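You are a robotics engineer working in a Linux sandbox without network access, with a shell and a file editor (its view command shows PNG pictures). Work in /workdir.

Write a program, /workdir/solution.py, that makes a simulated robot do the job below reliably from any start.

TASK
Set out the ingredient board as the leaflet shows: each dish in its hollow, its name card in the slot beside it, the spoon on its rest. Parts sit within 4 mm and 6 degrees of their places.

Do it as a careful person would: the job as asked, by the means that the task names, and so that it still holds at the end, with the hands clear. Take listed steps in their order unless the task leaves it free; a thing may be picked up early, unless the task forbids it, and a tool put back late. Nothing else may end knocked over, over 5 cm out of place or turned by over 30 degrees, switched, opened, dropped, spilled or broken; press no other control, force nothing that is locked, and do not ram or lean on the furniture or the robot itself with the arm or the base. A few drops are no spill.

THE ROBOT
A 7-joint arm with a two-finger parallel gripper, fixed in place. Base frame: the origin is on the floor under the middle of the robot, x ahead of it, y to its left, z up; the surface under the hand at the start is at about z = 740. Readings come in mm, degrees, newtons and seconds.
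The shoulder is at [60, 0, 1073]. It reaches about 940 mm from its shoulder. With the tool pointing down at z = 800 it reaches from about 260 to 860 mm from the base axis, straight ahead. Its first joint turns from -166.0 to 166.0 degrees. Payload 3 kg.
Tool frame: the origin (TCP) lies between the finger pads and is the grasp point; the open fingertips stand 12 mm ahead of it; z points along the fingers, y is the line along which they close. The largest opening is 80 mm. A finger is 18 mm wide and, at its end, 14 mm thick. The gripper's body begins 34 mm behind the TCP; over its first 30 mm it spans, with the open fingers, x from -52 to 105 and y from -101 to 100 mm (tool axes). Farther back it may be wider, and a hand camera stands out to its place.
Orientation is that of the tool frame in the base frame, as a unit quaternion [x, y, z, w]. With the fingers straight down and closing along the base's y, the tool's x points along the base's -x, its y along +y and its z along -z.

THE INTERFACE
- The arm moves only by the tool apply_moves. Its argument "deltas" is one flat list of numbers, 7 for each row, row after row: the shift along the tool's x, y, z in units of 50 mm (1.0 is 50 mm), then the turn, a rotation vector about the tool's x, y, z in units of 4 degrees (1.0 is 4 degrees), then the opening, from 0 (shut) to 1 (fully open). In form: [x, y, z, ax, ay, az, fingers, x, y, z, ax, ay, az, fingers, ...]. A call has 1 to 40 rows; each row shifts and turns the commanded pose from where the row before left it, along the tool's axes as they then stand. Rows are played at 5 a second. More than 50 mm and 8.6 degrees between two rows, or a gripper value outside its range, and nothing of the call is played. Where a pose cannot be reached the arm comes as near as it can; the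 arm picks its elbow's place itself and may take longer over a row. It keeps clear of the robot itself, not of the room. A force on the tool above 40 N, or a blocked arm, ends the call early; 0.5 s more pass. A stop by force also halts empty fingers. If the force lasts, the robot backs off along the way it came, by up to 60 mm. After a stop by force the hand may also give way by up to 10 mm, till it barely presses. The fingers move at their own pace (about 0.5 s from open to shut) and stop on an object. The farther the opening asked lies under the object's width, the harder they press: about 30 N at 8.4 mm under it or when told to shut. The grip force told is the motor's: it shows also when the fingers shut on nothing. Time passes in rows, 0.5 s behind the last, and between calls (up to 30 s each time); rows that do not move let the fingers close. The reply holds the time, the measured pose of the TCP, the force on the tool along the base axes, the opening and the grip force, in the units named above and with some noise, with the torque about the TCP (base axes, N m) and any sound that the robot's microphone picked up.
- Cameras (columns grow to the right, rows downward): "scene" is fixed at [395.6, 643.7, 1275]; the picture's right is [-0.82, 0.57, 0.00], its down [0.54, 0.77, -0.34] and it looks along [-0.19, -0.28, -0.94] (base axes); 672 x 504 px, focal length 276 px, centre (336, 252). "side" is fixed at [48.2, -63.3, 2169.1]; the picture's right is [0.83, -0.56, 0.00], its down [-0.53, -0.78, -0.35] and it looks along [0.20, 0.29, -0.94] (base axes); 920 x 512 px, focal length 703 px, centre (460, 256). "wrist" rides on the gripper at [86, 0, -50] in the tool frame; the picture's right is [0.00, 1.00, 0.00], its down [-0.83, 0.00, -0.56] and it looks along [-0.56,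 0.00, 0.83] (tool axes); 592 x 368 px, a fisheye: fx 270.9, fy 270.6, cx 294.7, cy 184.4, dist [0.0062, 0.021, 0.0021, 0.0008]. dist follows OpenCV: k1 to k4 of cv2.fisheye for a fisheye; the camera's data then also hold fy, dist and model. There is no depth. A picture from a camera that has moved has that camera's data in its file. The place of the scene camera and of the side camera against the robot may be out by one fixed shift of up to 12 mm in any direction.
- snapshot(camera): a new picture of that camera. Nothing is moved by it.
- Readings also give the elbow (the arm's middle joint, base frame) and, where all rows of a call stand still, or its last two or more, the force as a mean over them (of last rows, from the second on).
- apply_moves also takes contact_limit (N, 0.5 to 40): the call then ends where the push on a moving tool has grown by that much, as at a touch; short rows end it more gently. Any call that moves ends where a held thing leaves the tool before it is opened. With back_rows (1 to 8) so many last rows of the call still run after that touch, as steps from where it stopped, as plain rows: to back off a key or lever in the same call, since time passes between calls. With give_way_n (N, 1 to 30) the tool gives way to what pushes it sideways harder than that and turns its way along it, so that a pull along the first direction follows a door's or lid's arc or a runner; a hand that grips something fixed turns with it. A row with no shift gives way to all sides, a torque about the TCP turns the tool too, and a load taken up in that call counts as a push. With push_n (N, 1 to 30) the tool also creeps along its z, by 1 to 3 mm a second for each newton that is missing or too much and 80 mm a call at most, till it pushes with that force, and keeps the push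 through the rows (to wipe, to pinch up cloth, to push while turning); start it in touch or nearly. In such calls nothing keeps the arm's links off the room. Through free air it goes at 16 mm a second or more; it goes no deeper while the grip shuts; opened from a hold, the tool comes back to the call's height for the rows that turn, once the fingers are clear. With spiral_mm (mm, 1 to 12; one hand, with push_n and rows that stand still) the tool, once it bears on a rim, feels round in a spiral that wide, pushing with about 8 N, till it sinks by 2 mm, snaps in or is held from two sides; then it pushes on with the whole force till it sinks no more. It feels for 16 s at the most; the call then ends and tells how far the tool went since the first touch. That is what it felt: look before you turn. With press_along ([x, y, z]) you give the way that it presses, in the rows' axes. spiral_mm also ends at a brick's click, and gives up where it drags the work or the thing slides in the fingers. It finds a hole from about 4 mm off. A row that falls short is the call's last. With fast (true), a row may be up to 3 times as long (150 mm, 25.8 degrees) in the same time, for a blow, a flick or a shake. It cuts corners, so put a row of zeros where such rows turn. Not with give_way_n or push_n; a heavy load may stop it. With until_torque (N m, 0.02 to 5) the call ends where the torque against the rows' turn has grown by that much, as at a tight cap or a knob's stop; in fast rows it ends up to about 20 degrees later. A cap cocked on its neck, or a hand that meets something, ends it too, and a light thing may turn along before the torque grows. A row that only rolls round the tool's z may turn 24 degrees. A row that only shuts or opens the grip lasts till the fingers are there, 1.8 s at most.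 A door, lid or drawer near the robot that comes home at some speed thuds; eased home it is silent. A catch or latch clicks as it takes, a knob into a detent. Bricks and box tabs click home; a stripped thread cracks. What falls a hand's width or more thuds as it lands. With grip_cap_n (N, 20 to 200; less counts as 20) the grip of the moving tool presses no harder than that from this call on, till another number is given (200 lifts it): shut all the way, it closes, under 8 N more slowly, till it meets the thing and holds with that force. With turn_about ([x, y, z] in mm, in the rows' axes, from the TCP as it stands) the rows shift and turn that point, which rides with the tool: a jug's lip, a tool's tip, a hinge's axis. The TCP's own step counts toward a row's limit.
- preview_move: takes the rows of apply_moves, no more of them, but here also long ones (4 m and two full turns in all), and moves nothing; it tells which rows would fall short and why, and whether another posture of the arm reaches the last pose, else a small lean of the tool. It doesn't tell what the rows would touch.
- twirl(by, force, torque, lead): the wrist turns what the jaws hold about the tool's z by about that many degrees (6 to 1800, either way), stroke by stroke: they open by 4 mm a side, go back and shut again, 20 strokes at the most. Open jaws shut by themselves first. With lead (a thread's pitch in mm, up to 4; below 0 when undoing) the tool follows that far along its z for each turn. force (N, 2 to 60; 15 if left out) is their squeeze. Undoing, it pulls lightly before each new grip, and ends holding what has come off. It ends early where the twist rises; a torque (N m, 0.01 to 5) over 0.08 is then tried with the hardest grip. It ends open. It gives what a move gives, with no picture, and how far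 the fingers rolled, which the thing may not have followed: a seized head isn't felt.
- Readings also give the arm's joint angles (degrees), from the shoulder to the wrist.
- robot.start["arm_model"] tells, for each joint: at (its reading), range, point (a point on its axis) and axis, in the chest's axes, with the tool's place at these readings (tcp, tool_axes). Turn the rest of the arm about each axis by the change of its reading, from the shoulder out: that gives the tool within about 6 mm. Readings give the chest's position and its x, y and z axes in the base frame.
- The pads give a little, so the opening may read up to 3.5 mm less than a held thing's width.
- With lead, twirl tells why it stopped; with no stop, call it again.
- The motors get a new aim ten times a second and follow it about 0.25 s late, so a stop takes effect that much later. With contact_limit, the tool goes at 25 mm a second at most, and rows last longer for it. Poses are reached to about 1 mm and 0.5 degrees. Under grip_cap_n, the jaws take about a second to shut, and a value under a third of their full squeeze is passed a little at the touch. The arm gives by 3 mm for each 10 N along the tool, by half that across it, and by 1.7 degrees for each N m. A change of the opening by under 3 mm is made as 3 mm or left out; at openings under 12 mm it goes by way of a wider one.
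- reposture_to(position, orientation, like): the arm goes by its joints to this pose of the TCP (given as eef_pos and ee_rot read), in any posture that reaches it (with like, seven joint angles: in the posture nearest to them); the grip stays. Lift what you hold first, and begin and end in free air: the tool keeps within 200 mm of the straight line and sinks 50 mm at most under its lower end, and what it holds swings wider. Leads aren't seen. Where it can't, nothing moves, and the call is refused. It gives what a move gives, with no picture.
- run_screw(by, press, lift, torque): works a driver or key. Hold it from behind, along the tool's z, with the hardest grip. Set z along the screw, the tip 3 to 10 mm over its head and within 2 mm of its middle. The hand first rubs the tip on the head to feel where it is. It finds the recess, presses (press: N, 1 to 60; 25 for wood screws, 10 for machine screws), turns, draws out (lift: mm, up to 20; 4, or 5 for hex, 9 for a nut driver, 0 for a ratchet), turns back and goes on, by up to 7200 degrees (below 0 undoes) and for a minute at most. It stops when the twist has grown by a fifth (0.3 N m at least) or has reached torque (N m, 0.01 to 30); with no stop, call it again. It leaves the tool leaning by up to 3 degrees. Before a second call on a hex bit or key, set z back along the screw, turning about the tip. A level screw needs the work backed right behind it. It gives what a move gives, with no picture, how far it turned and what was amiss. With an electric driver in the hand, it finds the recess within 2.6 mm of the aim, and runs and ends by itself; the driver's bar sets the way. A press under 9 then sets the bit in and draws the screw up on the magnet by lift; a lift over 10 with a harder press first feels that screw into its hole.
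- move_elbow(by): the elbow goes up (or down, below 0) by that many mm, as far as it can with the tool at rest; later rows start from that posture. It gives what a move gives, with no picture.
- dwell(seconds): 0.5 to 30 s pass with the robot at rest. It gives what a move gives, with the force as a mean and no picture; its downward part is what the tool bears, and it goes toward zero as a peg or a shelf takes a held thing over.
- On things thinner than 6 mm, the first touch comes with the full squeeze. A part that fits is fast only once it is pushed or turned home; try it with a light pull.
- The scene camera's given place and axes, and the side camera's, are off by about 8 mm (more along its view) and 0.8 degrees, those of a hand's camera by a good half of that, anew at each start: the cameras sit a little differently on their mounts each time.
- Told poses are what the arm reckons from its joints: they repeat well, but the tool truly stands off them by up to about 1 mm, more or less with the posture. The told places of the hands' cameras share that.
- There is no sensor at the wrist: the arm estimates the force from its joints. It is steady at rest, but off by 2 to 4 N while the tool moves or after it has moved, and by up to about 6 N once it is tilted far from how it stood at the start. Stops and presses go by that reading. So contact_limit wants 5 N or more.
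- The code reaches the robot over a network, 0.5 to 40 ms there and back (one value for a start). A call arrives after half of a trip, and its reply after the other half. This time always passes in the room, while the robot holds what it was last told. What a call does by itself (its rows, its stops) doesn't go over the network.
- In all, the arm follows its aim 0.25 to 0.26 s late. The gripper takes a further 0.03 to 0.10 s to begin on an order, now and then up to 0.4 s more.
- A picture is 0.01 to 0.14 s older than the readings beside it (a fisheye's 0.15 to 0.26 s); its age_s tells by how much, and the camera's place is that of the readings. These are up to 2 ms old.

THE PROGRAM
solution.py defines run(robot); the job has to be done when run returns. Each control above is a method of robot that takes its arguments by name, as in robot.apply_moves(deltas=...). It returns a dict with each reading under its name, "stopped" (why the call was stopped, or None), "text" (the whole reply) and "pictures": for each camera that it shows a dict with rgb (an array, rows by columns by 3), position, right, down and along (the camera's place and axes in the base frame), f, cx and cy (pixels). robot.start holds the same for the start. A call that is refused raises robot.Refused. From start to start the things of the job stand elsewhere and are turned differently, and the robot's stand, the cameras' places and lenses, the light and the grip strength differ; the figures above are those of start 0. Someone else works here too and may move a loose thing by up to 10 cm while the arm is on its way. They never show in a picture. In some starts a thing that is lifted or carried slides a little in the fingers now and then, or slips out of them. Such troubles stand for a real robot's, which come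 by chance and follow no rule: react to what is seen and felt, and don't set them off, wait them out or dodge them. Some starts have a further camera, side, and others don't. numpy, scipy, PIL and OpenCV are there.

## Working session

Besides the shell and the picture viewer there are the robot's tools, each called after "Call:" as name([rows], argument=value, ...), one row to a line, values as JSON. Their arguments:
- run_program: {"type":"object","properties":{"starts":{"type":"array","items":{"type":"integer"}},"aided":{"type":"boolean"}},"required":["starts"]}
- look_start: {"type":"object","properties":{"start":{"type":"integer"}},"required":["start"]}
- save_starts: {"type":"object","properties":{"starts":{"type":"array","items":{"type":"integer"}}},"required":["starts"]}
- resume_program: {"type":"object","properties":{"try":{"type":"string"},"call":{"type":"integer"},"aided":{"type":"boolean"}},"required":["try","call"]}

Start 0 reads:
clock: 0.0
eef_pos: [290.4, 469.6, 1016.0]
ee_rot: [0.0, 1.0, 0.0, 0.0]
force: [0.0, 0.0, 0.0]
torque: [0.0, 0.0, 0.0]
gripper_width: 80.0
gripper_force: 0.0
joint angles: [63.2, -0.6, 0.7, 127.8, 0.0, 52.7, 63.9]
elbow: [95.0, 70.9, 1389.7]
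chest position: [-0.2, -0.2, 1073.0]
chest axes: [[1.0, 0.0, 0.0], [0.0, 1.0, 0.0], [0.0, 0.0, 1.0]]
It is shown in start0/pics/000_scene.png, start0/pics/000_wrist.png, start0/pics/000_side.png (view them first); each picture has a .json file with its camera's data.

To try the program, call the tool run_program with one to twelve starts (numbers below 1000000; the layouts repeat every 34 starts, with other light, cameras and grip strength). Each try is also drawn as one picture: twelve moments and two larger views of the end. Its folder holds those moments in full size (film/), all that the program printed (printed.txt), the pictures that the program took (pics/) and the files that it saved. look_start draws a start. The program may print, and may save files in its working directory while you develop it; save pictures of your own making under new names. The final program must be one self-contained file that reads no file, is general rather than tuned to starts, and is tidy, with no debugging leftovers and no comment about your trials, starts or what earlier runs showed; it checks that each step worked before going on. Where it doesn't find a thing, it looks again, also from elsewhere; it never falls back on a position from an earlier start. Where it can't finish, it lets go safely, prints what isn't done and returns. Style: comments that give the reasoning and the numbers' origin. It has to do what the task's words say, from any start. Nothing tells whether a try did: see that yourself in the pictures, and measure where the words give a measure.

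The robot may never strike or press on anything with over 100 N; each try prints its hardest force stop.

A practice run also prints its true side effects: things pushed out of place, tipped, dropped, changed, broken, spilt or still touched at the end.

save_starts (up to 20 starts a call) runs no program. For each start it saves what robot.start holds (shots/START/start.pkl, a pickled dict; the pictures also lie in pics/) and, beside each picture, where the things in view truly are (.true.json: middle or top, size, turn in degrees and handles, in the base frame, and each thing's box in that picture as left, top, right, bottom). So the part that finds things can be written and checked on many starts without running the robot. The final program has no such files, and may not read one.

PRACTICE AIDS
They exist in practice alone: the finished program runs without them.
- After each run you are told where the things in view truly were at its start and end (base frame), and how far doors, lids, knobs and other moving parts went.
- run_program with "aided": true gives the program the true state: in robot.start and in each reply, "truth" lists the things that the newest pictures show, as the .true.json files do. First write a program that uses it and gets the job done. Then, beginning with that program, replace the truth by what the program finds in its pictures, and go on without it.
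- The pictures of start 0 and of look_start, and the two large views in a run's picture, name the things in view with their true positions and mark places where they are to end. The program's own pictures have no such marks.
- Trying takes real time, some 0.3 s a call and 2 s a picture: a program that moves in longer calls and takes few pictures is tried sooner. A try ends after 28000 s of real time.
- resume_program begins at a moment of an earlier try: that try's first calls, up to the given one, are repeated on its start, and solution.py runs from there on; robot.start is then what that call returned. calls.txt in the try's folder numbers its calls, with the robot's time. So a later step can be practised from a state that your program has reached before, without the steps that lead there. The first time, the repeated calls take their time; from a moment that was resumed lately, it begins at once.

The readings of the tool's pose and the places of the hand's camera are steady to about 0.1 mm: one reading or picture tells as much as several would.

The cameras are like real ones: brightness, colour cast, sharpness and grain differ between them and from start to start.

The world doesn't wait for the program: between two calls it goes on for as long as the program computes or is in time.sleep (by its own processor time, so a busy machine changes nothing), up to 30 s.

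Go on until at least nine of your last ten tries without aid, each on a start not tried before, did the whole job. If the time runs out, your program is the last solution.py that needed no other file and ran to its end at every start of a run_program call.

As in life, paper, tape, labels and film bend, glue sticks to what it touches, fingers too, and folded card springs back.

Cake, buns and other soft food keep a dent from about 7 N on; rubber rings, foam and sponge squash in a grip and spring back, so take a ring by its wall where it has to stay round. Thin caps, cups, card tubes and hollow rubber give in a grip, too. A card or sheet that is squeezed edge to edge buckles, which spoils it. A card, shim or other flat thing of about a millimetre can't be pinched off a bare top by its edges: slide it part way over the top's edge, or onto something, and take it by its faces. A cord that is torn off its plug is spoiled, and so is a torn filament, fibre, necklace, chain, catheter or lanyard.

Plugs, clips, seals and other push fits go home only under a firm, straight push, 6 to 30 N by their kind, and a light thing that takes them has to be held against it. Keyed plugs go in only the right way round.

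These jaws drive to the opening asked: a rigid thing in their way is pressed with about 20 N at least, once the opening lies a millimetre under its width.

```bash
cd /workdir; ls -laR . | head -50; cat start0/pics/*.json; nproc; free -g; python3 -c "import cv2, scipy, numpy; print(cv2.__version__, scipy.__version__, numpy.__version__)"; pip list 2>/dev/null
```

```text
.:
total 16
drwxr-xr-x  4 agent agent 4096 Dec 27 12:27 .
drwxr-xr-x 22 root  root  4096 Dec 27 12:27 ..
drwxr-xr-x  2 agent agent 4096 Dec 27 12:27 pics
drwxr-xr-x  3 agent agent 4096 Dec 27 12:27 start0

./pics:
total 8
drwxr-xr-x 2 agent agent 4096 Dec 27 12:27 .
drwxr-xr-x 4 agent agent 4096 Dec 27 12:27 ..

./start0:
total 12
drwxr-xr-x 3 agent agent 4096 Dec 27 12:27 .
drwxr-xr-x 4 agent agent 4096 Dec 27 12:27 ..
drwxr-xr-x 2 agent agent 4096 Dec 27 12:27 pics

./start0/pics:
total 1468
drwxr-xr-x 2 agent agent   4096 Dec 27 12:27 .
drwxr-xr-x 3 agent agent   4096 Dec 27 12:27 ..
-rw-r--r-- 1 agent agent    196 Jan  1  1970 000_scene.json
-rw-r--r-- 1 agent agent 484858 Jan  1  1970 000_scene.png
-rw-r--r-- 1 agent agent    195 Jan  1  1970 000_side.json
-rw-r--r-- 1 agent agent 641867 Jan  1  1970 000_side.png
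-rw-r--r-- 1 agent agent    265 Jan  1  1970 000_wrist.json
-rw-r--r-- 1 agent agent 351729 Jan  1  1970 000_wrist.png
{"position": [395.6, 643.7, 1275.0], "right": [-0.8204, 0.5718, 0.0], "down": [0.5376, 0.7713, -0.3408], "along": [-0.1949, -0.2796, -0.9401], "f": 275.6, "cx": 336.0, "cy": 252.0, "age_s": 0.025}{"position": [48.2, -63.3, 2169.1], "right": [0.8275, -0.5615, 0.0], "down": [-0.5263, -0.7756, -0.3484], "along": [0.1956, 0.2883, -0.9373], "f": 703.4, "cx": 460.0, "cy": 256.0, "age_s": 0.046}{"position": [204.1, 469.8, 1065.8], "right": [0.0005, 1.0, 0.0008], "down": [0.8271, -0.0008, 0.562], "along": [0.562, 0.0004, -0.8271], "f": 270.9, "cx": 294.7, "cy": 184.4, "fy": 270.6, "dist": [0.0062, 0.021, 0.0021, 0.0008], "model": "fisheye", "age_s": 0.207}2
               total        used        free      shared  buff/cache   available
Mem:               3           0           3           0           0           3
Swap:              0           0           0
4.12.0 1.16.1 2.3.5
```

View /workdir/start0/pics/000_scene.png

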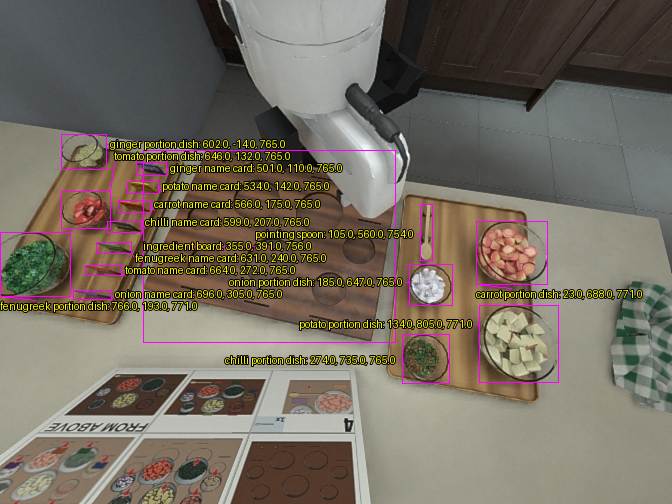

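View /workdir/start0/pics/000_wrist.png

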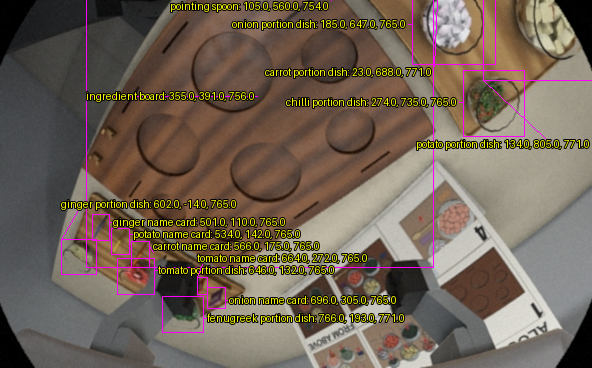

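View /workdir/start0/pics/000_side.png

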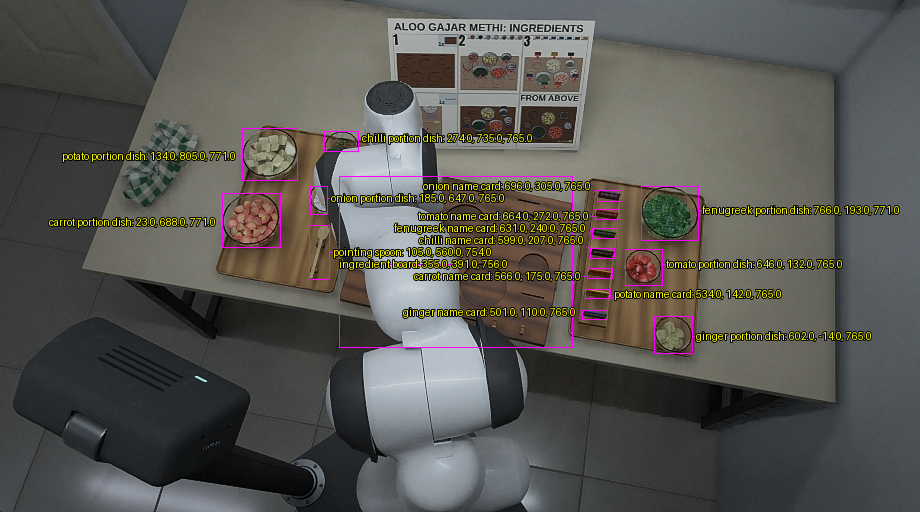

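Call:
save_starts(starts=[0,1,2,3,4,5,6,7,8,9,10,11,12,13,14,15,16,17,18,19])

```text
shots/0: start.pkl, pics/000_scene.true.json, pics/000_wrist.true.json, pics/000_side.true.json
shots/1: start.pkl, pics/000_scene.true.json, pics/000_wrist.true.json, pics/000_side.true.json
shots/2: start.pkl, pics/000_scene.true.json, pics/000_wrist.true.json, pics/000_side.true.json
shots/3: start.pkl, pics/000_scene.true.json, pics/000_wrist.true.json, pics/000_side.true.json
shots/4: start.pkl, pics/000_scene.true.json, pics/000_wrist.true.json, pics/000_side.true.json
shots/5: start.pkl, pics/000_scene.true.json, pics/000_wrist.true.json, pics/000_side.true.json
shots/6: start.pkl, pics/000_scene.true.json, pics/000_wrist.true.json, pics/000_side.true.json
shots/7: start.pkl, pics/000_scene.true.json, pics/000_wrist.true.json, pics/000_side.true.json
shots/8: start.pkl, pics/000_scene.true.json, pics/000_wrist.true.json, pics/000_side.true.json
shots/9: start.pkl, pics/000_scene.true.json, pics/000_wrist.true.json, pics/000_side.true.json
shots/10: start.pkl, pics/000_scene.true.json, pics/000_wrist.true.json, pics/000_side.true.json
shots/11: start.pkl, pics/000_scene.true.json, pics/000_wrist.true.json, pics/000_side.true.json
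shots/12: start.pkl, pics/000_scene.true.json, pics/000_wrist.true.json, pics/000_side.true.json
shots/13: start.pkl, pics/000_scene.true.json, pics/000_wrist.true.json, pics/000_side.true.json
shots/14: start.pkl, pics/000_scene.true.json, pics/000_wrist.true.json, pics/000_side.true.json
shots/15: start.pkl, pics/000_scene.true.json, pics/000_wrist.true.json, pics/000_side.true.json
shots/16: start.pkl, pics/000_scene.true.json, pics/000_wrist.true.json, pics/000_side.true.json
shots/17: start.pkl, pics/000_scene.true.json, pics/000_wrist.true.json, pics/000_side.true.json
shots/18: start.pkl, pics/000_scene.true.json, pics/000_wrist.true.json, pics/000_side.true.json
shots/19: start.pkl, pics/000_scene.true.json, pics/000_wrist.true.json, pics/000_side.true.json
```

Call:
look_start(start=1)

```text
clock: 0.0
eef_pos: [490.2, -33.6, 1038.1]
ee_rot: [-0.002, 1.0, -0.001, 0.001]
force: [0.0, 0.0, 0.0]
torque: [0.0, 0.0, 0.0]
gripper_width: 80.0
gripper_force: 0.0
joint angles: [-3.1, -17.8, -1.4, 143.1, -0.6, 54.6, -4.3]
elbow: [41.9, -0.8, 1399.0]
chest position: [-0.1, -0.0, 1072.9]
chest axes: [[1.0, 0.0, 0.0], [0.0, 1.0, 0.0], [0.0, 0.0, 1.0]]
pictures: runs/002_start1/pics/000_scene.png, runs/002_start1/pics/000_wrist.png, runs/002_start1/pics/000_side.png
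```

Call:
save_starts(starts=[20,21,22,23,24,25,26,27,28,29,30,31,32,33,34,35])

```text
shots/20: start.pkl, pics/000_scene.true.json, pics/000_wrist.true.json, pics/000_side.true.json
shots/21: start.pkl, pics/000_scene.true.json, pics/000_wrist.true.json, pics/000_side.true.json
shots/22: start.pkl, pics/000_scene.true.json, pics/000_wrist.true.json, pics/000_side.true.json
shots/23: start.pkl, pics/000_scene.true.json, pics/000_wrist.true.json, pics/000_side.true.json
shots/24: start.pkl, pics/000_scene.true.json, pics/000_wrist.true.json, pics/000_side.true.json
shots/25: start.pkl, pics/000_scene.true.json, pics/000_wrist.true.json, pics/000_side.true.json
shots/26: start.pkl, pics/000_scene.true.json, pics/000_wrist.true.json, pics/000_side.true.json
shots/27: start.pkl, pics/000_scene.true.json, pics/000_wrist.true.json, pics/000_side.true.json
shots/28: start.pkl, pics/000_scene.true.json, pics/000_wrist.true.json, pics/000_side.true.json
shots/29: start.pkl, pics/000_scene.true.json, pics/000_wrist.true.json, pics/000_side.true.json
shots/30: start.pkl, pics/000_scene.true.json, pics/000_wrist.true.json, pics/000_side.true.json
shots/31: start.pkl, pics/000_scene.true.json, pics/000_wrist.true.json, pics/000_side.true.json
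shots/32: start.pkl, pics/000_scene.true.json, pics/000_wrist.true.json, pics/000_side.true.json
shots/33: start.pkl, pics/000_scene.true.json, pics/000_wrist.true.json, pics/000_side.true.json
shots/34: start.pkl, pics/000_scene.true.json, pics/000_wrist.true.json, pics/000_side.true.json
shots/35: start.pkl, pics/000_scene.true.json, pics/000_wrist.true.json, pics/000_side.true.json
```

```bash
cd /workdir; ls -R shots/0; cat shots/0/pics/000_side.true.json; python3 -c "
import pickle
s=pickle.load(open('shots/0/start.pkl','rb'))
for k,v in s.items():
    if k=='pictures':
        for c,p in v.items(): print(c,{a:(b if a!='rgb' else b.shape) for a,b in p.items()})
    else: print(k,v)
"
```

```text
shots/0:
pics
start.pkl

shots/0/pics:
000_scene.json
000_scene.png
000_scene.true.json
000_side.json
000_side.png
000_side.true.json
000_wrist.json
000_wrist.png
000_wrist.true.json
{"time_s": 0.0, "things": [{"name": "ingredient board", "centre": [355.0, 391.0, 756.0], "size": [440.0, 330.0, 33.0], "yaw": -48.0, "tilt": 0, "foot_top_z": [740.0, 773.0], "box": [339, 176, 572, 347]}, {"name": "pointing spoon", "centre": [105.0, 560.0, 754.0], "size": [125.0, 23.0, 6.0], "yaw": 45.0, "tilt": 0, "foot_top_z": [751.0, 757.0], "box": [309, 225, 329, 279]}, {"name": "potato portion dish", "centre": [134.0, 805.0, 771.0], "size": [120.0, 120.0, 54.0], "yaw": -134.0, "tilt": 0, "foot_top_z": [744.0, 798.0], "box": [242, 128, 297, 180]}, {"name": "potato name card", "centre": [534.0, 142.0, 765.0], "size": [46.0, 3.0, 42.0], "yaw": -45.0, "tilt": 0, "foot_top_z": [744.0, 786.0], "box": [585, 289, 610, 298]}, {"name": "tomato portion dish", "centre": [646.0, 132.0, 765.0], "size": [76.0, 76.0, 42.0], "yaw": -29.0, "tilt": 0, "foot_top_z": [744.0, 786.0], "box": [625, 249, 662, 285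]}, {"name": "tomato name card", "centre": [664.0, 272.0, 765.0], "size": [46.0, 3.0, 42.0], "yaw": -45.0, "tilt": 0, "foot_top_z": [744.0, 786.0], "box": [595, 209, 619, 219]}, {"name": "chilli portion dish", "centre": [274.0, 735.0, 765.0], "size": [76.0, 76.0, 42.0], "yaw": -102.0, "tilt": 0, "foot_top_z": [744.0, 786.0], "box": [324, 131, 358, 151]}, {"name": "chilli name card", "centre": [599.0, 207.0, 765.0], "size": [46.0, 3.0, 42.0], "yaw": -45.0, "tilt": 0, "foot_top_z": [744.0, 786.0], "box": [590, 248, 614, 258]}, {"name": "ginger portion dish", "centre": [602.0, -14.0, 765.0], "size": [76.0, 76.0, 42.0], "yaw": -147.0, "tilt": 0, "foot_top_z": [744.0, 786.0], "box": [654, 316, 692, 353]}, {"name": "ginger name card", "centre": [501.0, 110.0, 765.0], "size": [46.0, 3.0, 42.0], "yaw": -45.0, "tilt": 0, "foot_top_z": [744.0, 786.0], "box": [582, 310, 607, 319]}, {"name": "onion portion dish", "centre": [185.0, 647.0, 765.0], "size": [76.0, 76.0, 42.0], "yaw": -45.0, "tilt": 0, "foot_top_z": [744.0, 786.0], "box": [310, 186, 327, 214]}, {"name": "onion name card", "centre": [696.0, 305.0, 765.0], "size": [46.0, 3.0, 42.0], "yaw": -45.0, "tilt": 0, "foot_top_z": [744.0, 786.0], "box": [597, 190, 621, 201]}, {"name": "fenugreek portion dish", "centre": [766.0, 193.0, 771.0], "size": [120.0, 120.0, 54.0], "yaw": -45.0, "tilt": 0, "foot_top_z": [744.0, 798.0], "box": [641, 186, 698, 240]}, {"name": "fenugreek name card", "centre": [631.0, 240.0, 765.0], "size": [46.0, 3.0, 42.0], "yaw": -45.0, "tilt": 0, "foot_top_z": [744.0, 786.0], "box": [592, 228, 617, 238]}, {"name": "carrot portion dish", "centre": [23.0, 688.0, 771.0], "size": [120.0, 120.0, 54.0], "yaw": -25.0, "tilt": 0, "foot_top_z": [744.0, 798.0], "box": [222, 193, 280, 247]}, {"name": "carrot name card",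 "centre": [566.0, 175.0, 765.0], "size": [46.0, 3.0, 42.0], "yaw": -45.0, "tilt": 0, "foot_top_z": [744.0, 786.0], "box": [587, 268, 612, 278]}]}stopped None
text clock: 0.0
eef_pos: [290.4, 469.6, 1016.0]
ee_rot: [0.0, 1.0, 0.0, 0.0]
force: [0.0, 0.0, 0.0]
torque: [0.0, 0.0, 0.0]
gripper_width: 80.0
gripper_force: 0.0
joint angles: [63.2, -0.6, 0.7, 127.8, 0.0, 52.7, 63.9]
elbow: [95.0, 70.9, 1389.7]
chest position: [-0.2, -0.2, 1073.0]
chest axes: [[1.0, 0.0, 0.0], [0.0, 1.0, 0.0], [0.0, 0.0, 1.0]]
clock 0.0
eef_pos [290.4, 469.6, 1016.0]
ee_rot [0.0, 1.0, 0.0, 0.0]
force [0.0, 0.0, 0.0]
torque [0.0, 0.0, 0.0]
gripper_width 80.0
gripper_force 0.0
joint angles [63.2, -0.6, 0.7, 127.8, 0.0, 52.7, 63.9]
elbow [95.0, 70.9, 1389.7]
chest position [-0.2, -0.2, 1073.0]
chest axes [[1.0, 0.0, 0.0], [0.0, 1.0, 0.0], [0.0, 0.0, 1.0]]
scene {'position': array([ 395.6,  643.7, 1275. ]), 'right': array([-0.8204,  0.5718,  0.    ]), 'down': array([ 0.5376,  0.7713, -0.3408]), 'along': array([-0.1949, -0.2796, -0.9401]), 'f': 275.6, 'cx': 336.0, 'cy': 252.0, 'age_s': 0.025, 'rgb': (504, 672, 3)}
wrist {'position': array([ 204.1,  469.8, 1065.8]), 'right': array([5.e-04, 1.e+00, 8.e-04]), 'down': array([ 8.271e-01, -8.000e-04,  5.620e-01]), 'along': array([ 5.620e-01,  4.000e-04, -8.271e-01]), 'f': 270.9, 'cx': 294.7, 'cy': 184.4, 'fy': 270.6, 'dist': array([0.0062, 0.021 , 0.0021, 0.0008]), 'model': 'fisheye', 'age_s': 0.207, 'rgb': (368, 592, 3)}
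side {'position': array([  48.2,  -63.3, 2169.1]), 'right': array([ 0.8275, -0.5615,  0.    ]), 'down': array([-0.5263, -0.7756, -0.3484]), 'along': array([ 0.1956,  0.2883, -0.9373]), 'f': 703.4, 'cx': 460.0, 'cy': 256.0, 'age_s': 0.046, 'rgb': (512, 920, 3)}
arm_model {'at': [63.22, -0.57, 0.66, 127.84, 0.0, 52.75, 63.89], 'range': [[-164.0, 164.0], [-99.0, 99.0], [-164.0, 164.0], [6.0, 174.0], [-164.0, 164.0], [-33.0, 179.0], [-209.0, 119.0]], 'point': [[60.0, 0.0, 0.0], [60.0, 0.0, 0.0], [58.6, -2.8, 316.0], [94.9, 71.2, 316.8], [251.4, 390.5, 150.0], [251.4, 390.5, 150.0], [290.2, 469.5, 43.0]], 'axis': [[0.0, 0.0, 1.0], [-0.8927, 0.4506, 0.0], [-0.0045, -0.0089, 1.0], [-0.8979, 0.4402, -0.0001], [0.3504, 0.7146, -0.6055], [-0.8979, 0.4403, -0.0001], [0.0, -0.0002, -1.0]], 'slides': [False, False, False, False, False, False, False], 'tcp': [290.2, 469.5, -57.0], 'tool_axes': [[-1.0, 0.0002, 0.0], [0.0002, 1.0, -0.0002], [0.0, -0.0002, -1.0]]}
```

```bash
cd /workdir; mkdir -p v; python3 -c "
from PIL import Image
import os
for k in range(4):
    W=Image.new('RGB',(672*3,504*3))
    for i in range(9):
        s=k*9+i
        W.paste(Image.open(f'shots/{s}/pics/000_scene.png'),((i%3)*672,(i//3)*504))
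    W.save(f'v/scene{k}.png')
for s in range(36): print(s, sorted(f for f in os.listdir(f'shots/{s}/pics') if f.endswith('png')))
"
```

```text
0 ['000_scene.png', '000_side.png', '000_wrist.png']
1 ['000_scene.png', '000_side.png', '000_wrist.png']
2 ['000_scene.png', '000_side.png', '000_wrist.png']
3 ['000_scene.png', '000_side.png', '000_wrist.png']
4 ['000_scene.png', '000_side.png', '000_wrist.png']
5 ['000_scene.png', '000_side.png', '000_wrist.png']
6 ['000_scene.png', '000_side.png', '000_wrist.png']
7 ['000_scene.png', '000_side.png', '000_wrist.png']
8 ['000_scene.png', '000_side.png', '000_wrist.png']
9 ['000_scene.png', '000_side.png', '000_wrist.png']
10 ['000_scene.png', '000_side.png', '000_wrist.png']
11 ['000_scene.png', '000_side.png', '000_wrist.png']
12 ['000_scene.png', '000_side.png', '000_wrist.png']
13 ['000_scene.png', '000_side.png', '000_wrist.png']
14 ['000_scene.png', '000_side.png', '000_wrist.png']
15 ['000_scene.png', '000_side.png', '000_wrist.png']
16 ['000_scene.png', '000_side.png', '000_wrist.png']
17 ['000_scene.png', '000_side.png', '000_wrist.png']
18 ['000_scene.png', '000_side.png', '000_wrist.png']
19 ['000_scene.png', '000_side.png', '000_wrist.png']
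20 ['000_scene.png', '000_side.png', '000_wrist.png']
21 ['000_scene.png', '000_side.png', '000_wrist.png']
22 ['000_scene.png', '000_side.png', '000_wrist.png']
23 ['000_scene.png', '000_side.png', '000_wrist.png']
24 ['000_scene.png', '000_side.png', '000_wrist.png']
25 ['000_scene.png', '000_side.png', '000_wrist.png']
26 ['000_scene.png', '000_side.png', '000_wrist.png']
27 ['000_scene.png', '000_side.png', '000_wrist.png']
28 ['000_scene.png', '000_side.png', '000_wrist.png']
29 ['000_scene.png', '000_side.png', '000_wrist.png']
30 ['000_scene.png', '000_side.png', '000_wrist.png']
31 ['000_scene.png', '000_side.png', '000_wrist.png']
32 ['000_scene.png', '000_side.png', '000_wrist.png']
33 ['000_scene.png', '000_side.png', '000_wrist.png']
34 ['000_scene.png', '000_side.png', '000_wrist.png']
35 ['000_scene.png', '000_side.png', '000_wrist.png']
```

View /workdir/v/scene0.png

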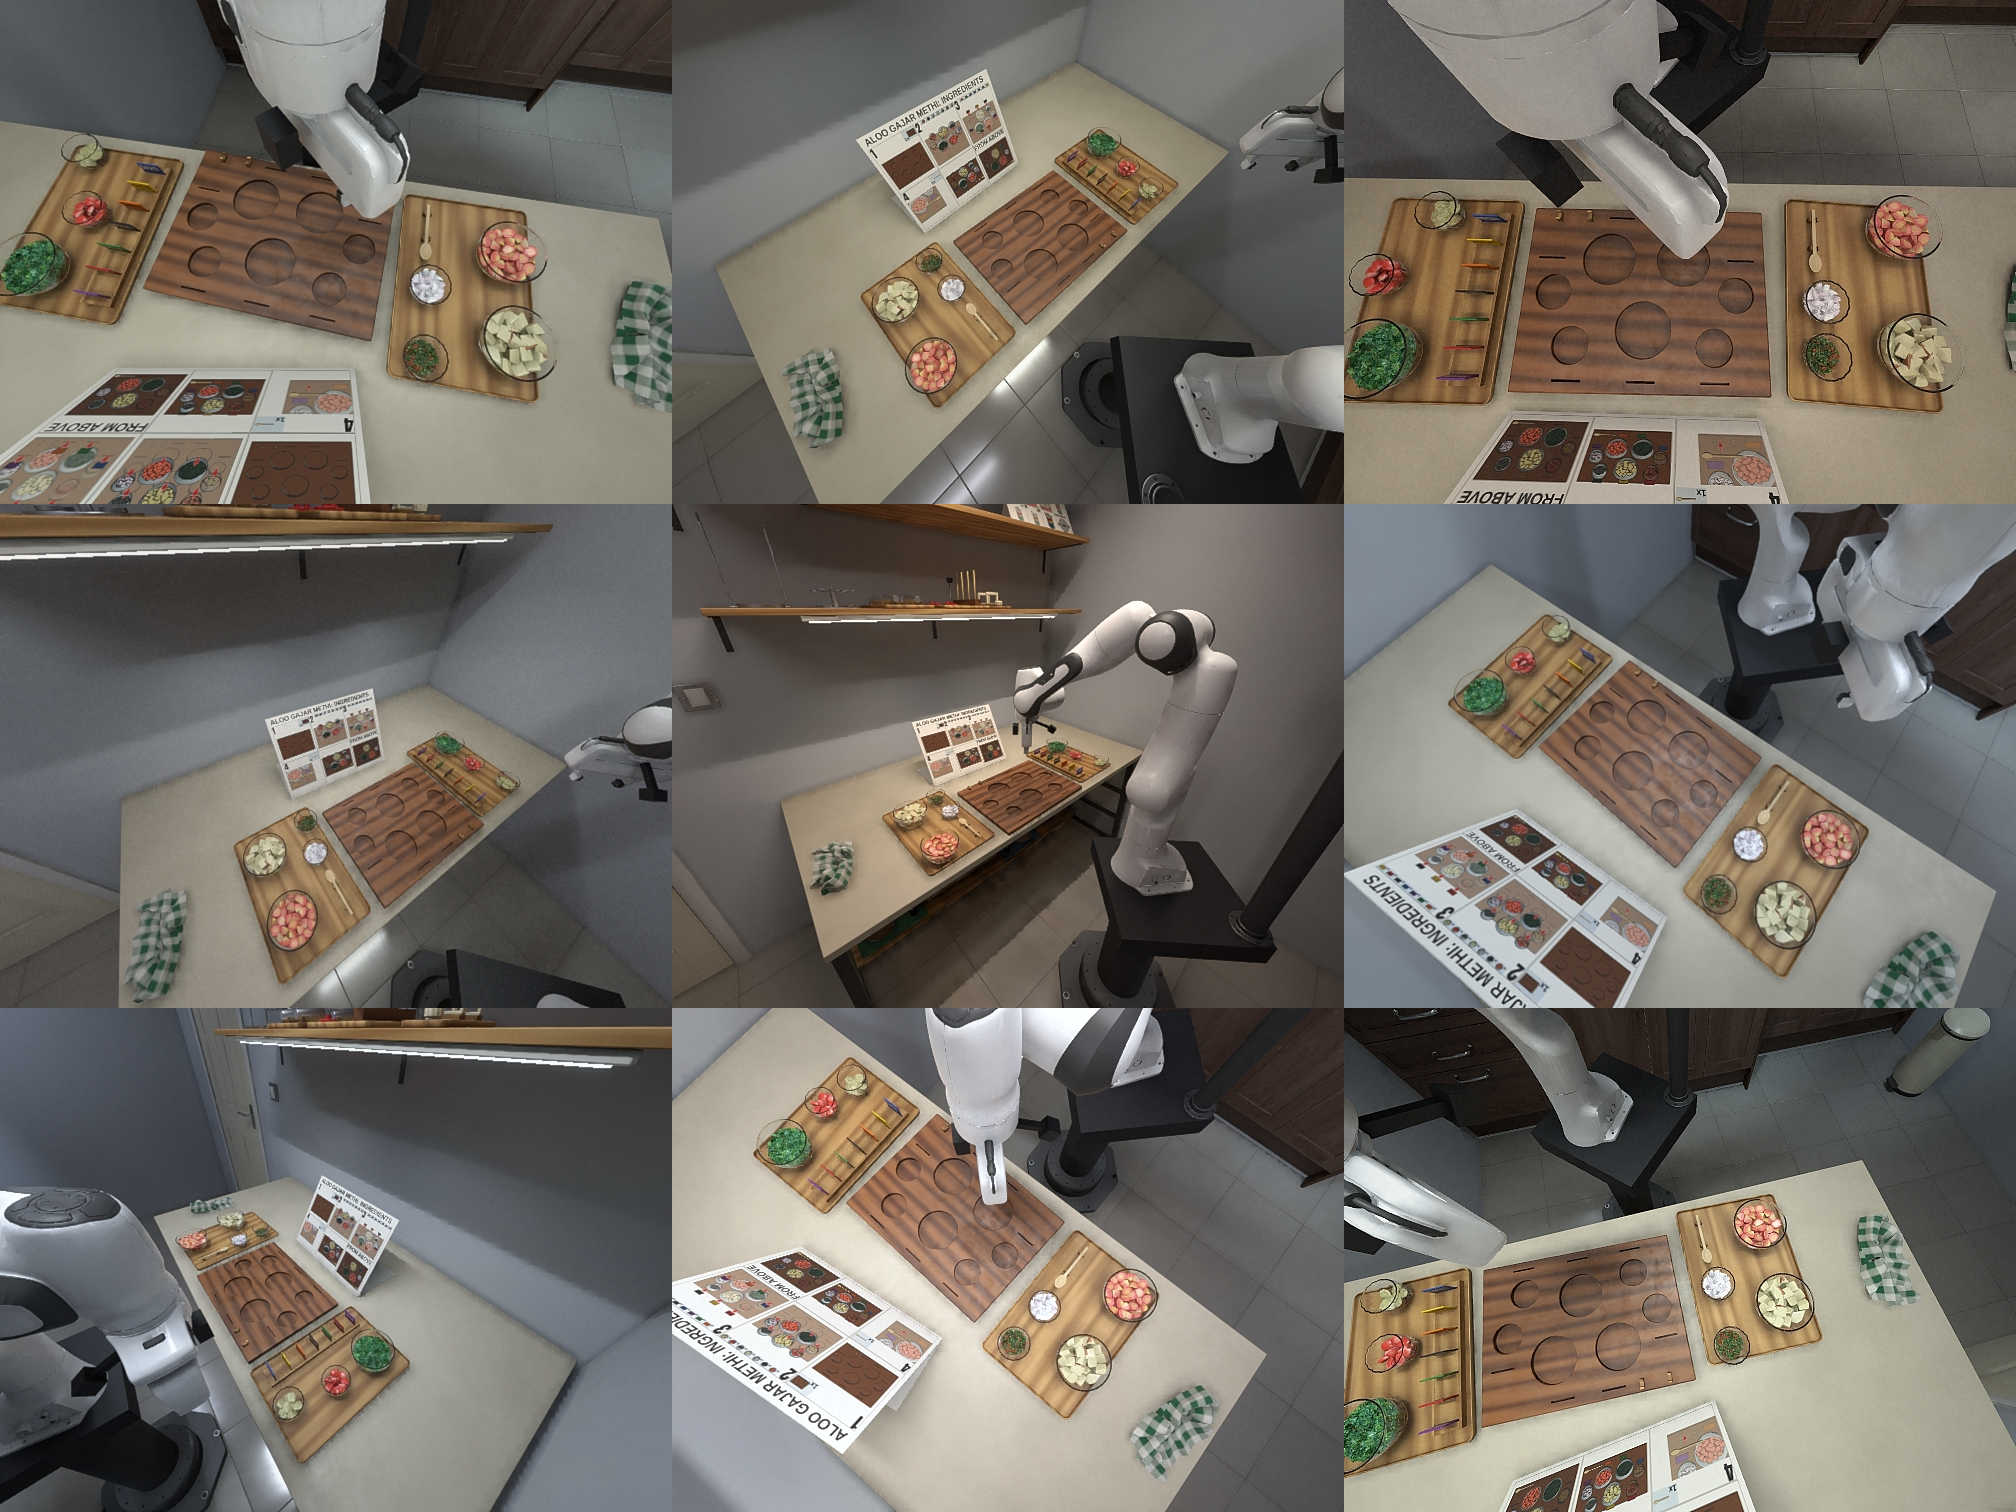

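```bash
cd /workdir; python3 -c "
import json,pickle,numpy as np
for s in range(36):
    T={}
    for c in ['scene','side','wrist']:
        for t in json.load(open(f'shots/{s}/pics/000_{c}.true.json'))['things']: T[t['name']]=t
    st=pickle.load(open(f'shots/{s}/start.pkl','rb'))
    b=T['ingredient board']
    card=T['onion name card']
    print(s,len(T),'eef',st['eef_pos'],st['ee_rot'],'board',b['centre'],b['yaw'],b['size'],'cardyaw',card['yaw'], 'r',round(np.hypot(*b['centre'][:2])), 'maxr', max(round(np.hypot(*t['centre'][:2])) for t in T.values()),'minr', min(round(np.hypot(*t['centre'][:2])) for t in T.values()))
"
python3 -c "
import json,pickle,numpy as np
names=None
for s in range(36):
    T={}
    for c in ['scene','side','wrist']:
        for t in json.load(open(f'/workdir/shots/{s}/pics/000_{c}.true.json'))['things']: T[t['name']]=t
    b=T['ingredient board']
    card=T['onion name card']
    a=np.radians(card['yaw']); R=np.array([[np.cos(a),np.sin(a)],[-np.sin(a),np.cos(a)]])
    o=np.array(T['chilli name card']['centre'][:2])
    out=[]
    for n in sorted(T):
        p=R@(np.array(T[n]['centre'][:2])-o)
        if 'card' in n: out.append('%s(%d)'%(n[:3],p[1]))
        else: out.append('%s(%d,%d)'%(n[:4],p[0],p[1]))
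    print(s,' '.join(out), 'byaw',(b['yaw']-card['yaw'])%360,'syaw',(T['pointing spoon']['yaw']-card['yaw'])%360, 'robot',(R@(-o)).round())
"
```

```text
0 16 eef [290.4, 469.6, 1016.0] [0.0, 1.0, 0.0, 0.0] board [355.0, 391.0, 756.0] -48.0 [440.0, 330.0, 33.0] cardyaw -45.0 r 528 maxr 816 minr 513
1 16 eef [490.2, -33.6, 1038.1] [-0.002, 1.0, -0.001, 0.001] board [447.0, 421.0, 756.0] -46.0 [440.0, 330.0, 33.0] cardyaw -46.0 r 614 maxr 861 minr 584
2 16 eef [338.9, 378.6, 1050.3] [-0.001, 1.0, -0.001, 0.0] board [396.0, 425.0, 756.0] -45.0 [440.0, 330.0, 33.0] cardyaw -46.0 r 581 maxr 819 minr 521
3 16 eef [543.0, -70.6, 1014.6] [0.0, 1.0, 0.0, 0.0] board [477.0, 353.0, 756.0] -45.0 [440.0, 330.0, 33.0] cardyaw -45.0 r 593 maxr 893 minr 561
4 16 eef [405.8, -337.5, 993.7] [0.0, 1.0, 0.0, 0.0] board [421.0, -386.0, 756.0] 46.0 [440.0, 330.0, 33.0] cardyaw -135.0 r 571 maxr 839 minr 556
5 16 eef [147.4, 433.1, 1080.5] [0.0, 1.0, 0.001, 0.0] board [441.0, 401.0, 756.0] -48.0 [440.0, 330.0, 33.0] cardyaw -45.0 r 596 maxr 859 minr 582
6 16 eef [357.1, -328.4, 1049.6] [0.0, 1.0, 0.0, 0.0] board [604.0, 15.0, 756.0] -89.0 [440.0, 330.0, 33.0] cardyaw -90.0 r 604 maxr 833 minr 556
7 16 eef [406.0, 385.4, 981.1] [0.0, 1.0, 0.0, 0.0] board [511.0, 402.0, 756.0] -48.0 [440.0, 330.0, 33.0] cardyaw -45.0 r 650 maxr 927 minr 618
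8 16 eef [419.9, 238.4, 1049.4] [0.0, 1.0, 0.0, 0.0] board [504.0, 319.0, 756.0] 132.0 [440.0, 330.0, 33.0] cardyaw -45.0 r 596 maxr 876 minr 493
9 16 eef [514.1, 93.8, 1010.0] [0.001, 1.0, 0.0, -0.001] board [439.0, 248.0, 756.0] -45.0 [440.0, 330.0, 33.0] cardyaw -46.0 r 504 maxr 845 minr 448
10 16 eef [235.0, 495.9, 980.9] [0.001, 1.0, 0.0, 0.0] board [374.0, 330.0, 756.0] -42.0 [440.0, 330.0, 33.0] cardyaw -45.0 r 499 maxr 776 minr 499
11 16 eef [387.3, 136.8, 1074.1] [0.0, 1.0, 0.0, 0.0] board [576.0, 392.0, 756.0] -42.0 [440.0, 330.0, 33.0] cardyaw -45.0 r 697 maxr 956 minr 589
12 16 eef [149.1, 490.9, 1051.2] [0.0, 1.0, 0.0, 0.0] board [421.0, 459.0, 756.0] -44.0 [440.0, 330.0, 33.0] cardyaw -45.0 r 623 maxr 830 minr 553
13 16 eef [132.9, 401.3, 1050.8] [0.0, 1.0, 0.001, 0.0] board [370.0, 395.0, 756.0] -46.0 [440.0, 330.0, 33.0] cardyaw -45.0 r 541 maxr 802 minr 513
14 16 eef [262.9, 467.9, 999.8] [0.001, 1.0, 0.0, 0.0] board [504.0, 382.0, 756.0] -45.0 [440.0, 330.0, 33.0] cardyaw -45.0 r 632 maxr 886 minr 555
15 16 eef [400.1, 346.4, 1013.3] [0.0, 1.0, 0.0, 0.0] board [469.0, 421.0, 756.0] -44.0 [440.0, 330.0, 33.0] cardyaw -45.0 r 630 maxr 859 minr 582
16 16 eef [64.2, 489.9, 1040.4] [0.001, 1.0, -0.002, -0.001] board [373.0, 464.0, 756.0] -44.0 [440.0, 330.0, 33.0] cardyaw -45.0 r 595 maxr 864 minr 532
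17 16 eef [468.0, 299.1, 1052.0] [0.0, 1.0, 0.0, 0.0] board [468.0, 417.0, 756.0] 131.0 [440.0, 330.0, 33.0] cardyaw -45.0 r 627 maxr 859 minr 573
18 16 eef [344.0, 441.5, 1058.0] [0.0, 1.0, 0.0, 0.0] board [449.0, 407.0, 756.0] -45.0 [440.0, 330.0, 33.0] cardyaw -45.0 r 606 maxr 868 minr 591
19 16 eef [479.7, 208.0, 1030.3] [0.0, 1.0, 0.0, 0.0] board [413.0, 441.0, 756.0] -46.0 [440.0, 330.0, 33.0] cardyaw -45.0 r 604 maxr 858 minr 556
20 16 eef [197.6, 428.9, 1056.5] [0.0, 1.0, 0.0, 0.0] board [299.0, 405.0, 756.0] -43.0 [440.0, 330.0, 33.0] cardyaw -45.0 r 503 maxr 791 minr 445
21 16 eef [199.0, 376.4, 1034.6] [0.0, 1.0, 0.0, 0.0] board [512.0, 386.0, 756.0] -46.0 [440.0, 330.0, 33.0] cardyaw -45.0 r 641 maxr 927 minr 600
22 16 eef [395.9, 280.4, 1037.3] [0.0, 1.0, 0.0, 0.0] board [424.0, 371.0, 756.0] -46.0 [440.0, 330.0, 33.0] cardyaw -45.0 r 563 maxr 816 minr 539
23 16 eef [366.0, 340.2, 1073.1] [0.002, 1.0, 0.001, 0.0] board [364.0, 389.0, 756.0] -44.0 [440.0, 330.0, 33.0] cardyaw -45.0 r 533 maxr 800 minr 513
24 16 eef [423.4, -129.9, 1058.8] [0.0, 1.0, 0.0, -0.001] board [480.0, 357.0, 756.0] -45.0 [440.0, 330.0, 33.0] cardyaw -45.0 r 598 maxr 886 minr 585
25 16 eef [335.4, -350.8, 1084.0] [0.0, 1.0, 0.0, 0.0] board [657.0, 24.0, 756.0] -92.0 [440.0, 330.0, 33.0] cardyaw -90.0 r 657 maxr 877 minr 600
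26 16 eef [480.5, 65.7, 982.1] [0.0, 1.0, 0.0, 0.0] board [626.0, -122.0, 756.0] -89.0 [440.0, 330.0, 33.0] cardyaw -90.0 r 638 maxr 915 minr 549
27 16 eef [375.2, -48.8, 1065.4] [-0.001, 1.0, -0.001, -0.001] board [440.0, 328.0, 756.0] -49.0 [440.0, 330.0, 33.0] cardyaw -45.0 r 549 maxr 846 minr 525
28 16 eef [346.5, 339.8, 1049.8] [0.0, 1.0, 0.0, 0.0] board [541.0, 431.0, 756.0] -44.0 [440.0, 330.0, 33.0] cardyaw -45.0 r 692 maxr 927 minr 612
29 16 eef [419.7, -71.3, 1015.8] [0.0, 1.0, 0.0, 0.0] board [447.0, 275.0, 756.0] -45.0 [440.0, 330.0, 33.0] cardyaw -45.0 r 525 maxr 838 minr 481
30 16 eef [436.3, 185.1, 1049.8] [0.0, 1.0, 0.0, 0.0] board [474.0, 361.0, 756.0] -43.0 [440.0, 330.0, 33.0] cardyaw -45.0 r 596 maxr 849 minr 518
31 16 eef [551.8, 10.9, 1047.5] [0.0, 1.0, 0.0, 0.0] board [466.0, 436.0, 756.0] -47.0 [440.0, 330.0, 33.0] cardyaw -44.0 r 638 maxr 874 minr 598
32 16 eef [489.8, 103.7, 993.4] [0.0, 1.0, 0.0, 0.0] board [440.0, 338.0, 756.0] 133.0 [440.0, 330.0, 33.0] cardyaw -45.0 r 555 maxr 846 minr 519
33 16 eef [411.4, 68.6, 1053.9] [-0.001, 1.0, 0.0, 0.0] board [443.0, 394.0, 756.0] -47.0 [440.0, 330.0, 33.0] cardyaw -45.0 r 593 maxr 859 minr 582
34 16 eef [203.5, 326.5, 1059.7] [0.0, 1.0, 0.0, 0.0] board [355.0, 391.0, 756.0] -48.0 [440.0, 330.0, 33.0] cardyaw -45.0 r 528 maxr 816 minr 513
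35 16 eef [406.3, 38.3, 1034.8] [0.0, 1.0, 0.0, 0.0] board [447.0, 421.0, 756.0] -46.0 [440.0, 330.0, 33.0] cardyaw -46.0 r 614 maxr 861 minr 584
0 car(-45) carr(-747,-67) chi(0) chil(-603,143) fen(45) fenu(127,108) gin(-137) ging(158,-154) ingr(-302,-42) oni(137) onio(-603,18) poin(-598,-99) pot(-91) pota(-751,94) tom(91) toma(86,-19) byaw 357.0 syaw 90.0 robot [-277. -570.]
1 car(-45) carr(-758,-108) chi(0) chil(-614,123) fen(45) fenu(128,106) gin(-138) ging(88,-132) ingr(-304,-18) oni(137) onio(-614,16) poin(-607,-101) pot(-92) pota(-741,80) tom(91) toma(109,-23) byaw 0.0 syaw 91.0 robot [-312. -633.]
2 car(-45) carr(-760,-138) chi(0) chil(-604,87) fen(45) fenu(127,109) gin(-137) ging(93,-146) ingr(-296,-4) oni(137) onio(-611,-1) poin(-612,-118) pot(-91) pota(-753,73) tom(91) toma(173,-23) byaw 1.0 syaw 87.0 robot [-266. -585.]
3 car(-45) carr(-717,-106) chi(0) chil(-572,111) fen(46) fenu(127,108) gin(-137) ging(156,-146) ingr(-287,-42) oni(137) onio(-593,7) poin(-586,-110) pot(-91) pota(-718,73) tom(91) toma(127,-19) byaw 0.0 syaw 90.0 robot [-375. -629.]
4 car(-45) carr(-738,-134) chi(0) chil(-613,123) fen(45) fenu(128,107) gin(-137) ging(166,-147) ingr(-301,-49) oni(137) onio(-613,16) poin(-605,-101) pot(-92) pota(-739,79) tom(91) toma(128,-19) byaw 181.0 syaw 91.0 robot [-276. -620.]
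5 car(-45) carr(-736,-91) chi(0) chil(-607,136) fen(45) fenu(127,108) gin(-137) ging(123,-150) ingr(-299,-24) oni(137) onio(-607,17) poin(-605,-101) pot(-91) pota(-729,89) tom(91) toma(127,-19) byaw 357.0 syaw 88.0 robot [-327. -620.]
6 car(-46) carr(-709,-131) chi(0) chil(-613,135) fen(46) fenu(128,107) gin(-138) ging(100,-143) ingr(-292,-15) oni(138) onio(-610,28) poin(-599,-88) pot(-92) pota(-761,57) tom(92) toma(128,-20) byaw 1.0 syaw 93.0 robot [-277. -620.]
7 car(-45) carr(-745,-119) chi(0) chil(-608,127) fen(46) fenu(127,108) gin(-137) ging(127,-127) ingr(-299,-24) oni(138) onio(-611,20) poin(-608,-96) pot(-91) pota(-750,62) tom(91) toma(147,-31) byaw 357.0 syaw 89.0 robot [-377. -670.]
8 car(-45) carr(-735,-98) chi(0) chil(-594,136) fen(46) fenu(127,108) gin(-137) ging(113,-151) ingr(-296,12) oni(138) onio(-605,7) poin(-605,-111) pot(-91) pota(-726,80) tom(91) toma(93,-26) byaw 177.0 syaw 87.0 robot [-427. -570.]
9 car(-45) carr(-695,-160) chi(0) chil(-593,114) fen(45) fenu(128,108) gin(-137) ging(167,-121) ingr(-290,-48) oni(137) onio(-594,-2) poin(-583,-120) pot(-91) pota(-723,26) tom(91) toma(128,-19) byaw 1.0 syaw 93.0 robot [-417. -537.]
10 car(-45) carr(-737,-81) chi(0) chil(-601,132) fen(45) fenu(127,108) gin(-137) ging(127,-127) ingr(-296,-21) oni(138) onio(-607,26) poin(-608,-91) pot(-91) pota(-729,98) tom(92) toma(127,-19) byaw 3.0 syaw 87.0 robot [-327. -520.]
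11 car(-46) carr(-731,-140) chi(0) chil(-581,143) fen(45) fenu(127,108) gin(-138) ging(98,-125) ingr(-296,14) oni(137) onio(-607,9) poin(-605,-109) pot(-91) pota(-751,36) tom(91) toma(127,-20) byaw 3.0 syaw 88.0 robot [-427. -670.]
12 car(-45) carr(-731,-137) chi(0) chil(-593,128) fen(45) fenu(127,108) gin(-138) ging(179,-135) ingr(-292,0) oni(137) onio(-593,21) poin(-585,-96) pot(-91) pota(-722,56) tom(91) toma(128,-19) byaw 1.0 syaw 92.0 robot [-266. -622.]
13 car(-45) carr(-750,-130) chi(0) chil(-615,113) fen(45) fenu(127,108) gin(-137) ging(82,-114) ingr(-294,-28) oni(138) onio(-618,6) poin(-615,-111) pot(-91) pota(-751,77) tom(91) toma(127,-19) byaw 359.0 syaw 89.0 robot [-277. -570.]
14 car(-46) carr(-729,-101) chi(0) chil(-578,132) fen(45) fenu(127,108) gin(-138) ging(122,-120) ingr(-290,6) oni(137) onio(-599,5) poin(-600,-112) pot(-91) pota(-753,81) tom(91) toma(127,-20) byaw 0.0 syaw 87.0 robot [-377. -620.]
15 car(-45) carr(-741,-117) chi(0) chil(-613,123) fen(45) fenu(127,108) gin(-137) ging(149,-152) ingr(-293,9) oni(137) onio(-593,27) poin(-618,-101) pot(-91) pota(-737,48) tom(91) toma(127,-19) byaw 1.0 syaw 88.0 robot [-327. -620.]
16 car(-46) carr(-718,-113) chi(0) chil(-596,109) fen(45) fenu(127,108) gin(-138) ging(90,-140) ingr(-291,-28) oni(137) onio(-596,2) poin(-587,-115) pot(-91) pota(-729,82) tom(91) toma(105,-16) byaw 1.0 syaw 91.0 robot [-227. -620.]
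17 car(-45) carr(-755,-147) chi(0) chil(-600,109) fen(45) fenu(127,108) gin(-137) ging(160,-137) ingr(-291,5) oni(137) onio(-581,20) poin(-598,-115) pot(-91) pota(-727,70) tom(91) toma(127,-19) byaw 176.0 syaw 90.0 robot [-327. -620.]
18 car(-45) carr(-735,-154) chi(0) chil(-574,118) fen(45) fenu(127,107) gin(-138) ging(108,-145) ingr(-286,-33) oni(137) onio(-604,-3) poin(-604,-122) pot(-91) pota(-726,67) tom(91) toma(166,-36) byaw 0.0 syaw 88.0 robot [-316. -639.]
19 car(-45) carr(-754,-120) chi(0) chil(-608,149) fen(45) fenu(128,107) gin(-137) ging(127,-127) ingr(-296,-16) oni(137) onio(-618,12) poin(-603,-104) pot(-92) pota(-765,84) tom(91) toma(128,-19) byaw 359.0 syaw 94.0 robot [-276. -620.]
20 car(-45) carr(-756,-63) chi(0) chil(-608,127) fen(46) fenu(127,108) gin(-137) ging(163,-129) ingr(-301,-21) oni(138) onio(-610,20) poin(-604,-96) pot(-91) pota(-734,86) tom(91) toma(106,-19) byaw 2.0 syaw 90.0 robot [-227. -520.]
21 car(-45) carr(-719,-103) chi(0) chil(-591,115) fen(46) fenu(127,108) gin(-137) ging(127,-127) ingr(-287,-34) oni(138) onio(-593,8) poin(-589,-108) pot(-91) pota(-725,84) tom(91) toma(175,-32) byaw 359.0 syaw 90.0 robot [-377. -670.]
22 car(-45) carr(-728,-104) chi(0) chil(-608,119) fen(45) fenu(127,108) gin(-137) ging(127,-127) ingr(-289,-7) oni(137) onio(-606,12) poin(-598,-104) pot(-91) pota(-739,62) tom(91) toma(128,-19) byaw 359.0 syaw 92.0 robot [-327. -570.]
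23 car(-45) carr(-761,-88) chi(0) chil(-591,152) fen(45) fenu(127,108) gin(-137) ging(108,-130) ingr(-294,-37) oni(138) onio(-603,19) poin(-605,-98) pot(-91) pota(-723,94) tom(91) toma(127,-19) byaw 1.0 syaw 86.0 robot [-277. -570.]
24 car(-46) carr(-765,-102) chi(0) chil(-597,142) fen(45) fenu(127,108) gin(-138) ging(154,-135) ingr(-289,-28) oni(137) onio(-606,35) poin(-608,-82) pot(-91) pota(-754,96) tom(91) toma(106,-14) byaw 0.0 syaw 86.0 robot [-377. -620.]
25 car(-46) carr(-764,-129) chi(0) chil(-611,118) fen(46) fenu(128,107) gin(-138) ging(111,-151) ingr(-301,-12) oni(138) onio(-612,11) poin(-605,-106) pot(-92) pota(-738,76) tom(92) toma(93,-19) byaw 358.0 syaw 91.0 robot [-277. -670.]
26 car(-46) carr(-760,-116) chi(0) chil(-615,122) fen(46) fenu(128,107) gin(-138) ging(101,-151) ingr(-305,6) oni(138) onio(-618,15) poin(-613,-102) pot(-92) pota(-742,83) tom(92) toma(120,-30) byaw 1.0 syaw 90.0 robot [-427. -620.]
27 car(-45) carr(-755,-130) chi(0) chil(-615,126) fen(45) fenu(127,108) gin(-137) ging(150,-135) ingr(-298,-26) oni(137) onio(-615,19) poin(-609,-98) pot(-91) pota(-759,48) tom(92) toma(102,-19) byaw 356.0 syaw 91.0 robot [-378. -570.]
28 car(-45) carr(-718,-137) chi(0) chil(-601,125) fen(46) fenu(127,108) gin(-137) ging(103,-113) ingr(-299,17) oni(138) onio(-603,18) poin(-598,-99) pot(-91) pota(-760,99) tom(91) toma(127,-19) byaw 1.0 syaw 90.0 robot [-377. -670.]
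29 car(-46) carr(-739,-100) chi(0) chil(-606,145) fen(45) fenu(127,107) gin(-138) ging(104,-154) ingr(-305,-9) oni(137) onio(-615,38) poin(-618,-79) pot(-91) pota(-765,96) tom(91) toma(168,-32) byaw 0.0 syaw 86.0 robot [-427. -520.]
30 car(-45) carr(-721,-128) chi(0) chil(-598,101) fen(46) fenu(127,108) gin(-137) ging(104,-128) ingr(-287,9) oni(138) onio(-607,-4) poin(-609,-123) pot(-91) pota(-750,59) tom(91) toma(127,-20) byaw 2.0 syaw 86.0 robot [-368. -581.]
31 car(-46) carr(-744,-134) chi(0) chil(-601,120) fen(45) fenu(128,107) gin(-138) ging(102,-141) ingr(-294,-1) oni(137) onio(-606,13) poin(-606,-104) pot(-92) pota(-729,85) tom(91) toma(128,-20) byaw 357.0 syaw 88.0 robot [-327. -639.]
32 car(-45) carr(-755,-108) chi(0) chil(-603,125) fen(45) fenu(127,108) gin(-137) ging(166,-113) ingr(-305,-19) oni(137) onio(-604,17) poin(-599,-100) pot(-91) pota(-729,84) tom(92) toma(127,-19) byaw 178.0 syaw 90.0 robot [-378. -570.]
33 car(-45) carr(-700,-135) chi(0) chil(-595,124) fen(45) fenu(127,108) gin(-137) ging(154,-130) ingr(-292,-28) oni(137) onio(-601,17) poin(-600,-101) pot(-91) pota(-724,89) tom(91) toma(171,-16) byaw 358.0 syaw 88.0 robot [-327. -620.]
34 car(-45) carr(-747,-67) chi(0) chil(-603,143) fen(45) fenu(127,108) gin(-137) ging(158,-154) ingr(-302,-42) oni(137) onio(-603,18) poin(-598,-99) pot(-91) pota(-751,94) tom(91) toma(86,-19) byaw 357.0 syaw 90.0 robot [-277. -570.]
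35 car(-45) carr(-758,-108) chi(0) chil(-614,123) fen(45) fenu(128,106) gin(-138) ging(88,-132) ingr(-304,-18) oni(137) onio(-614,16) poin(-607,-101) pot(-92) pota(-741,80) tom(91) toma(109,-23) byaw 0.0 syaw 91.0 robot [-312. -633.]
```

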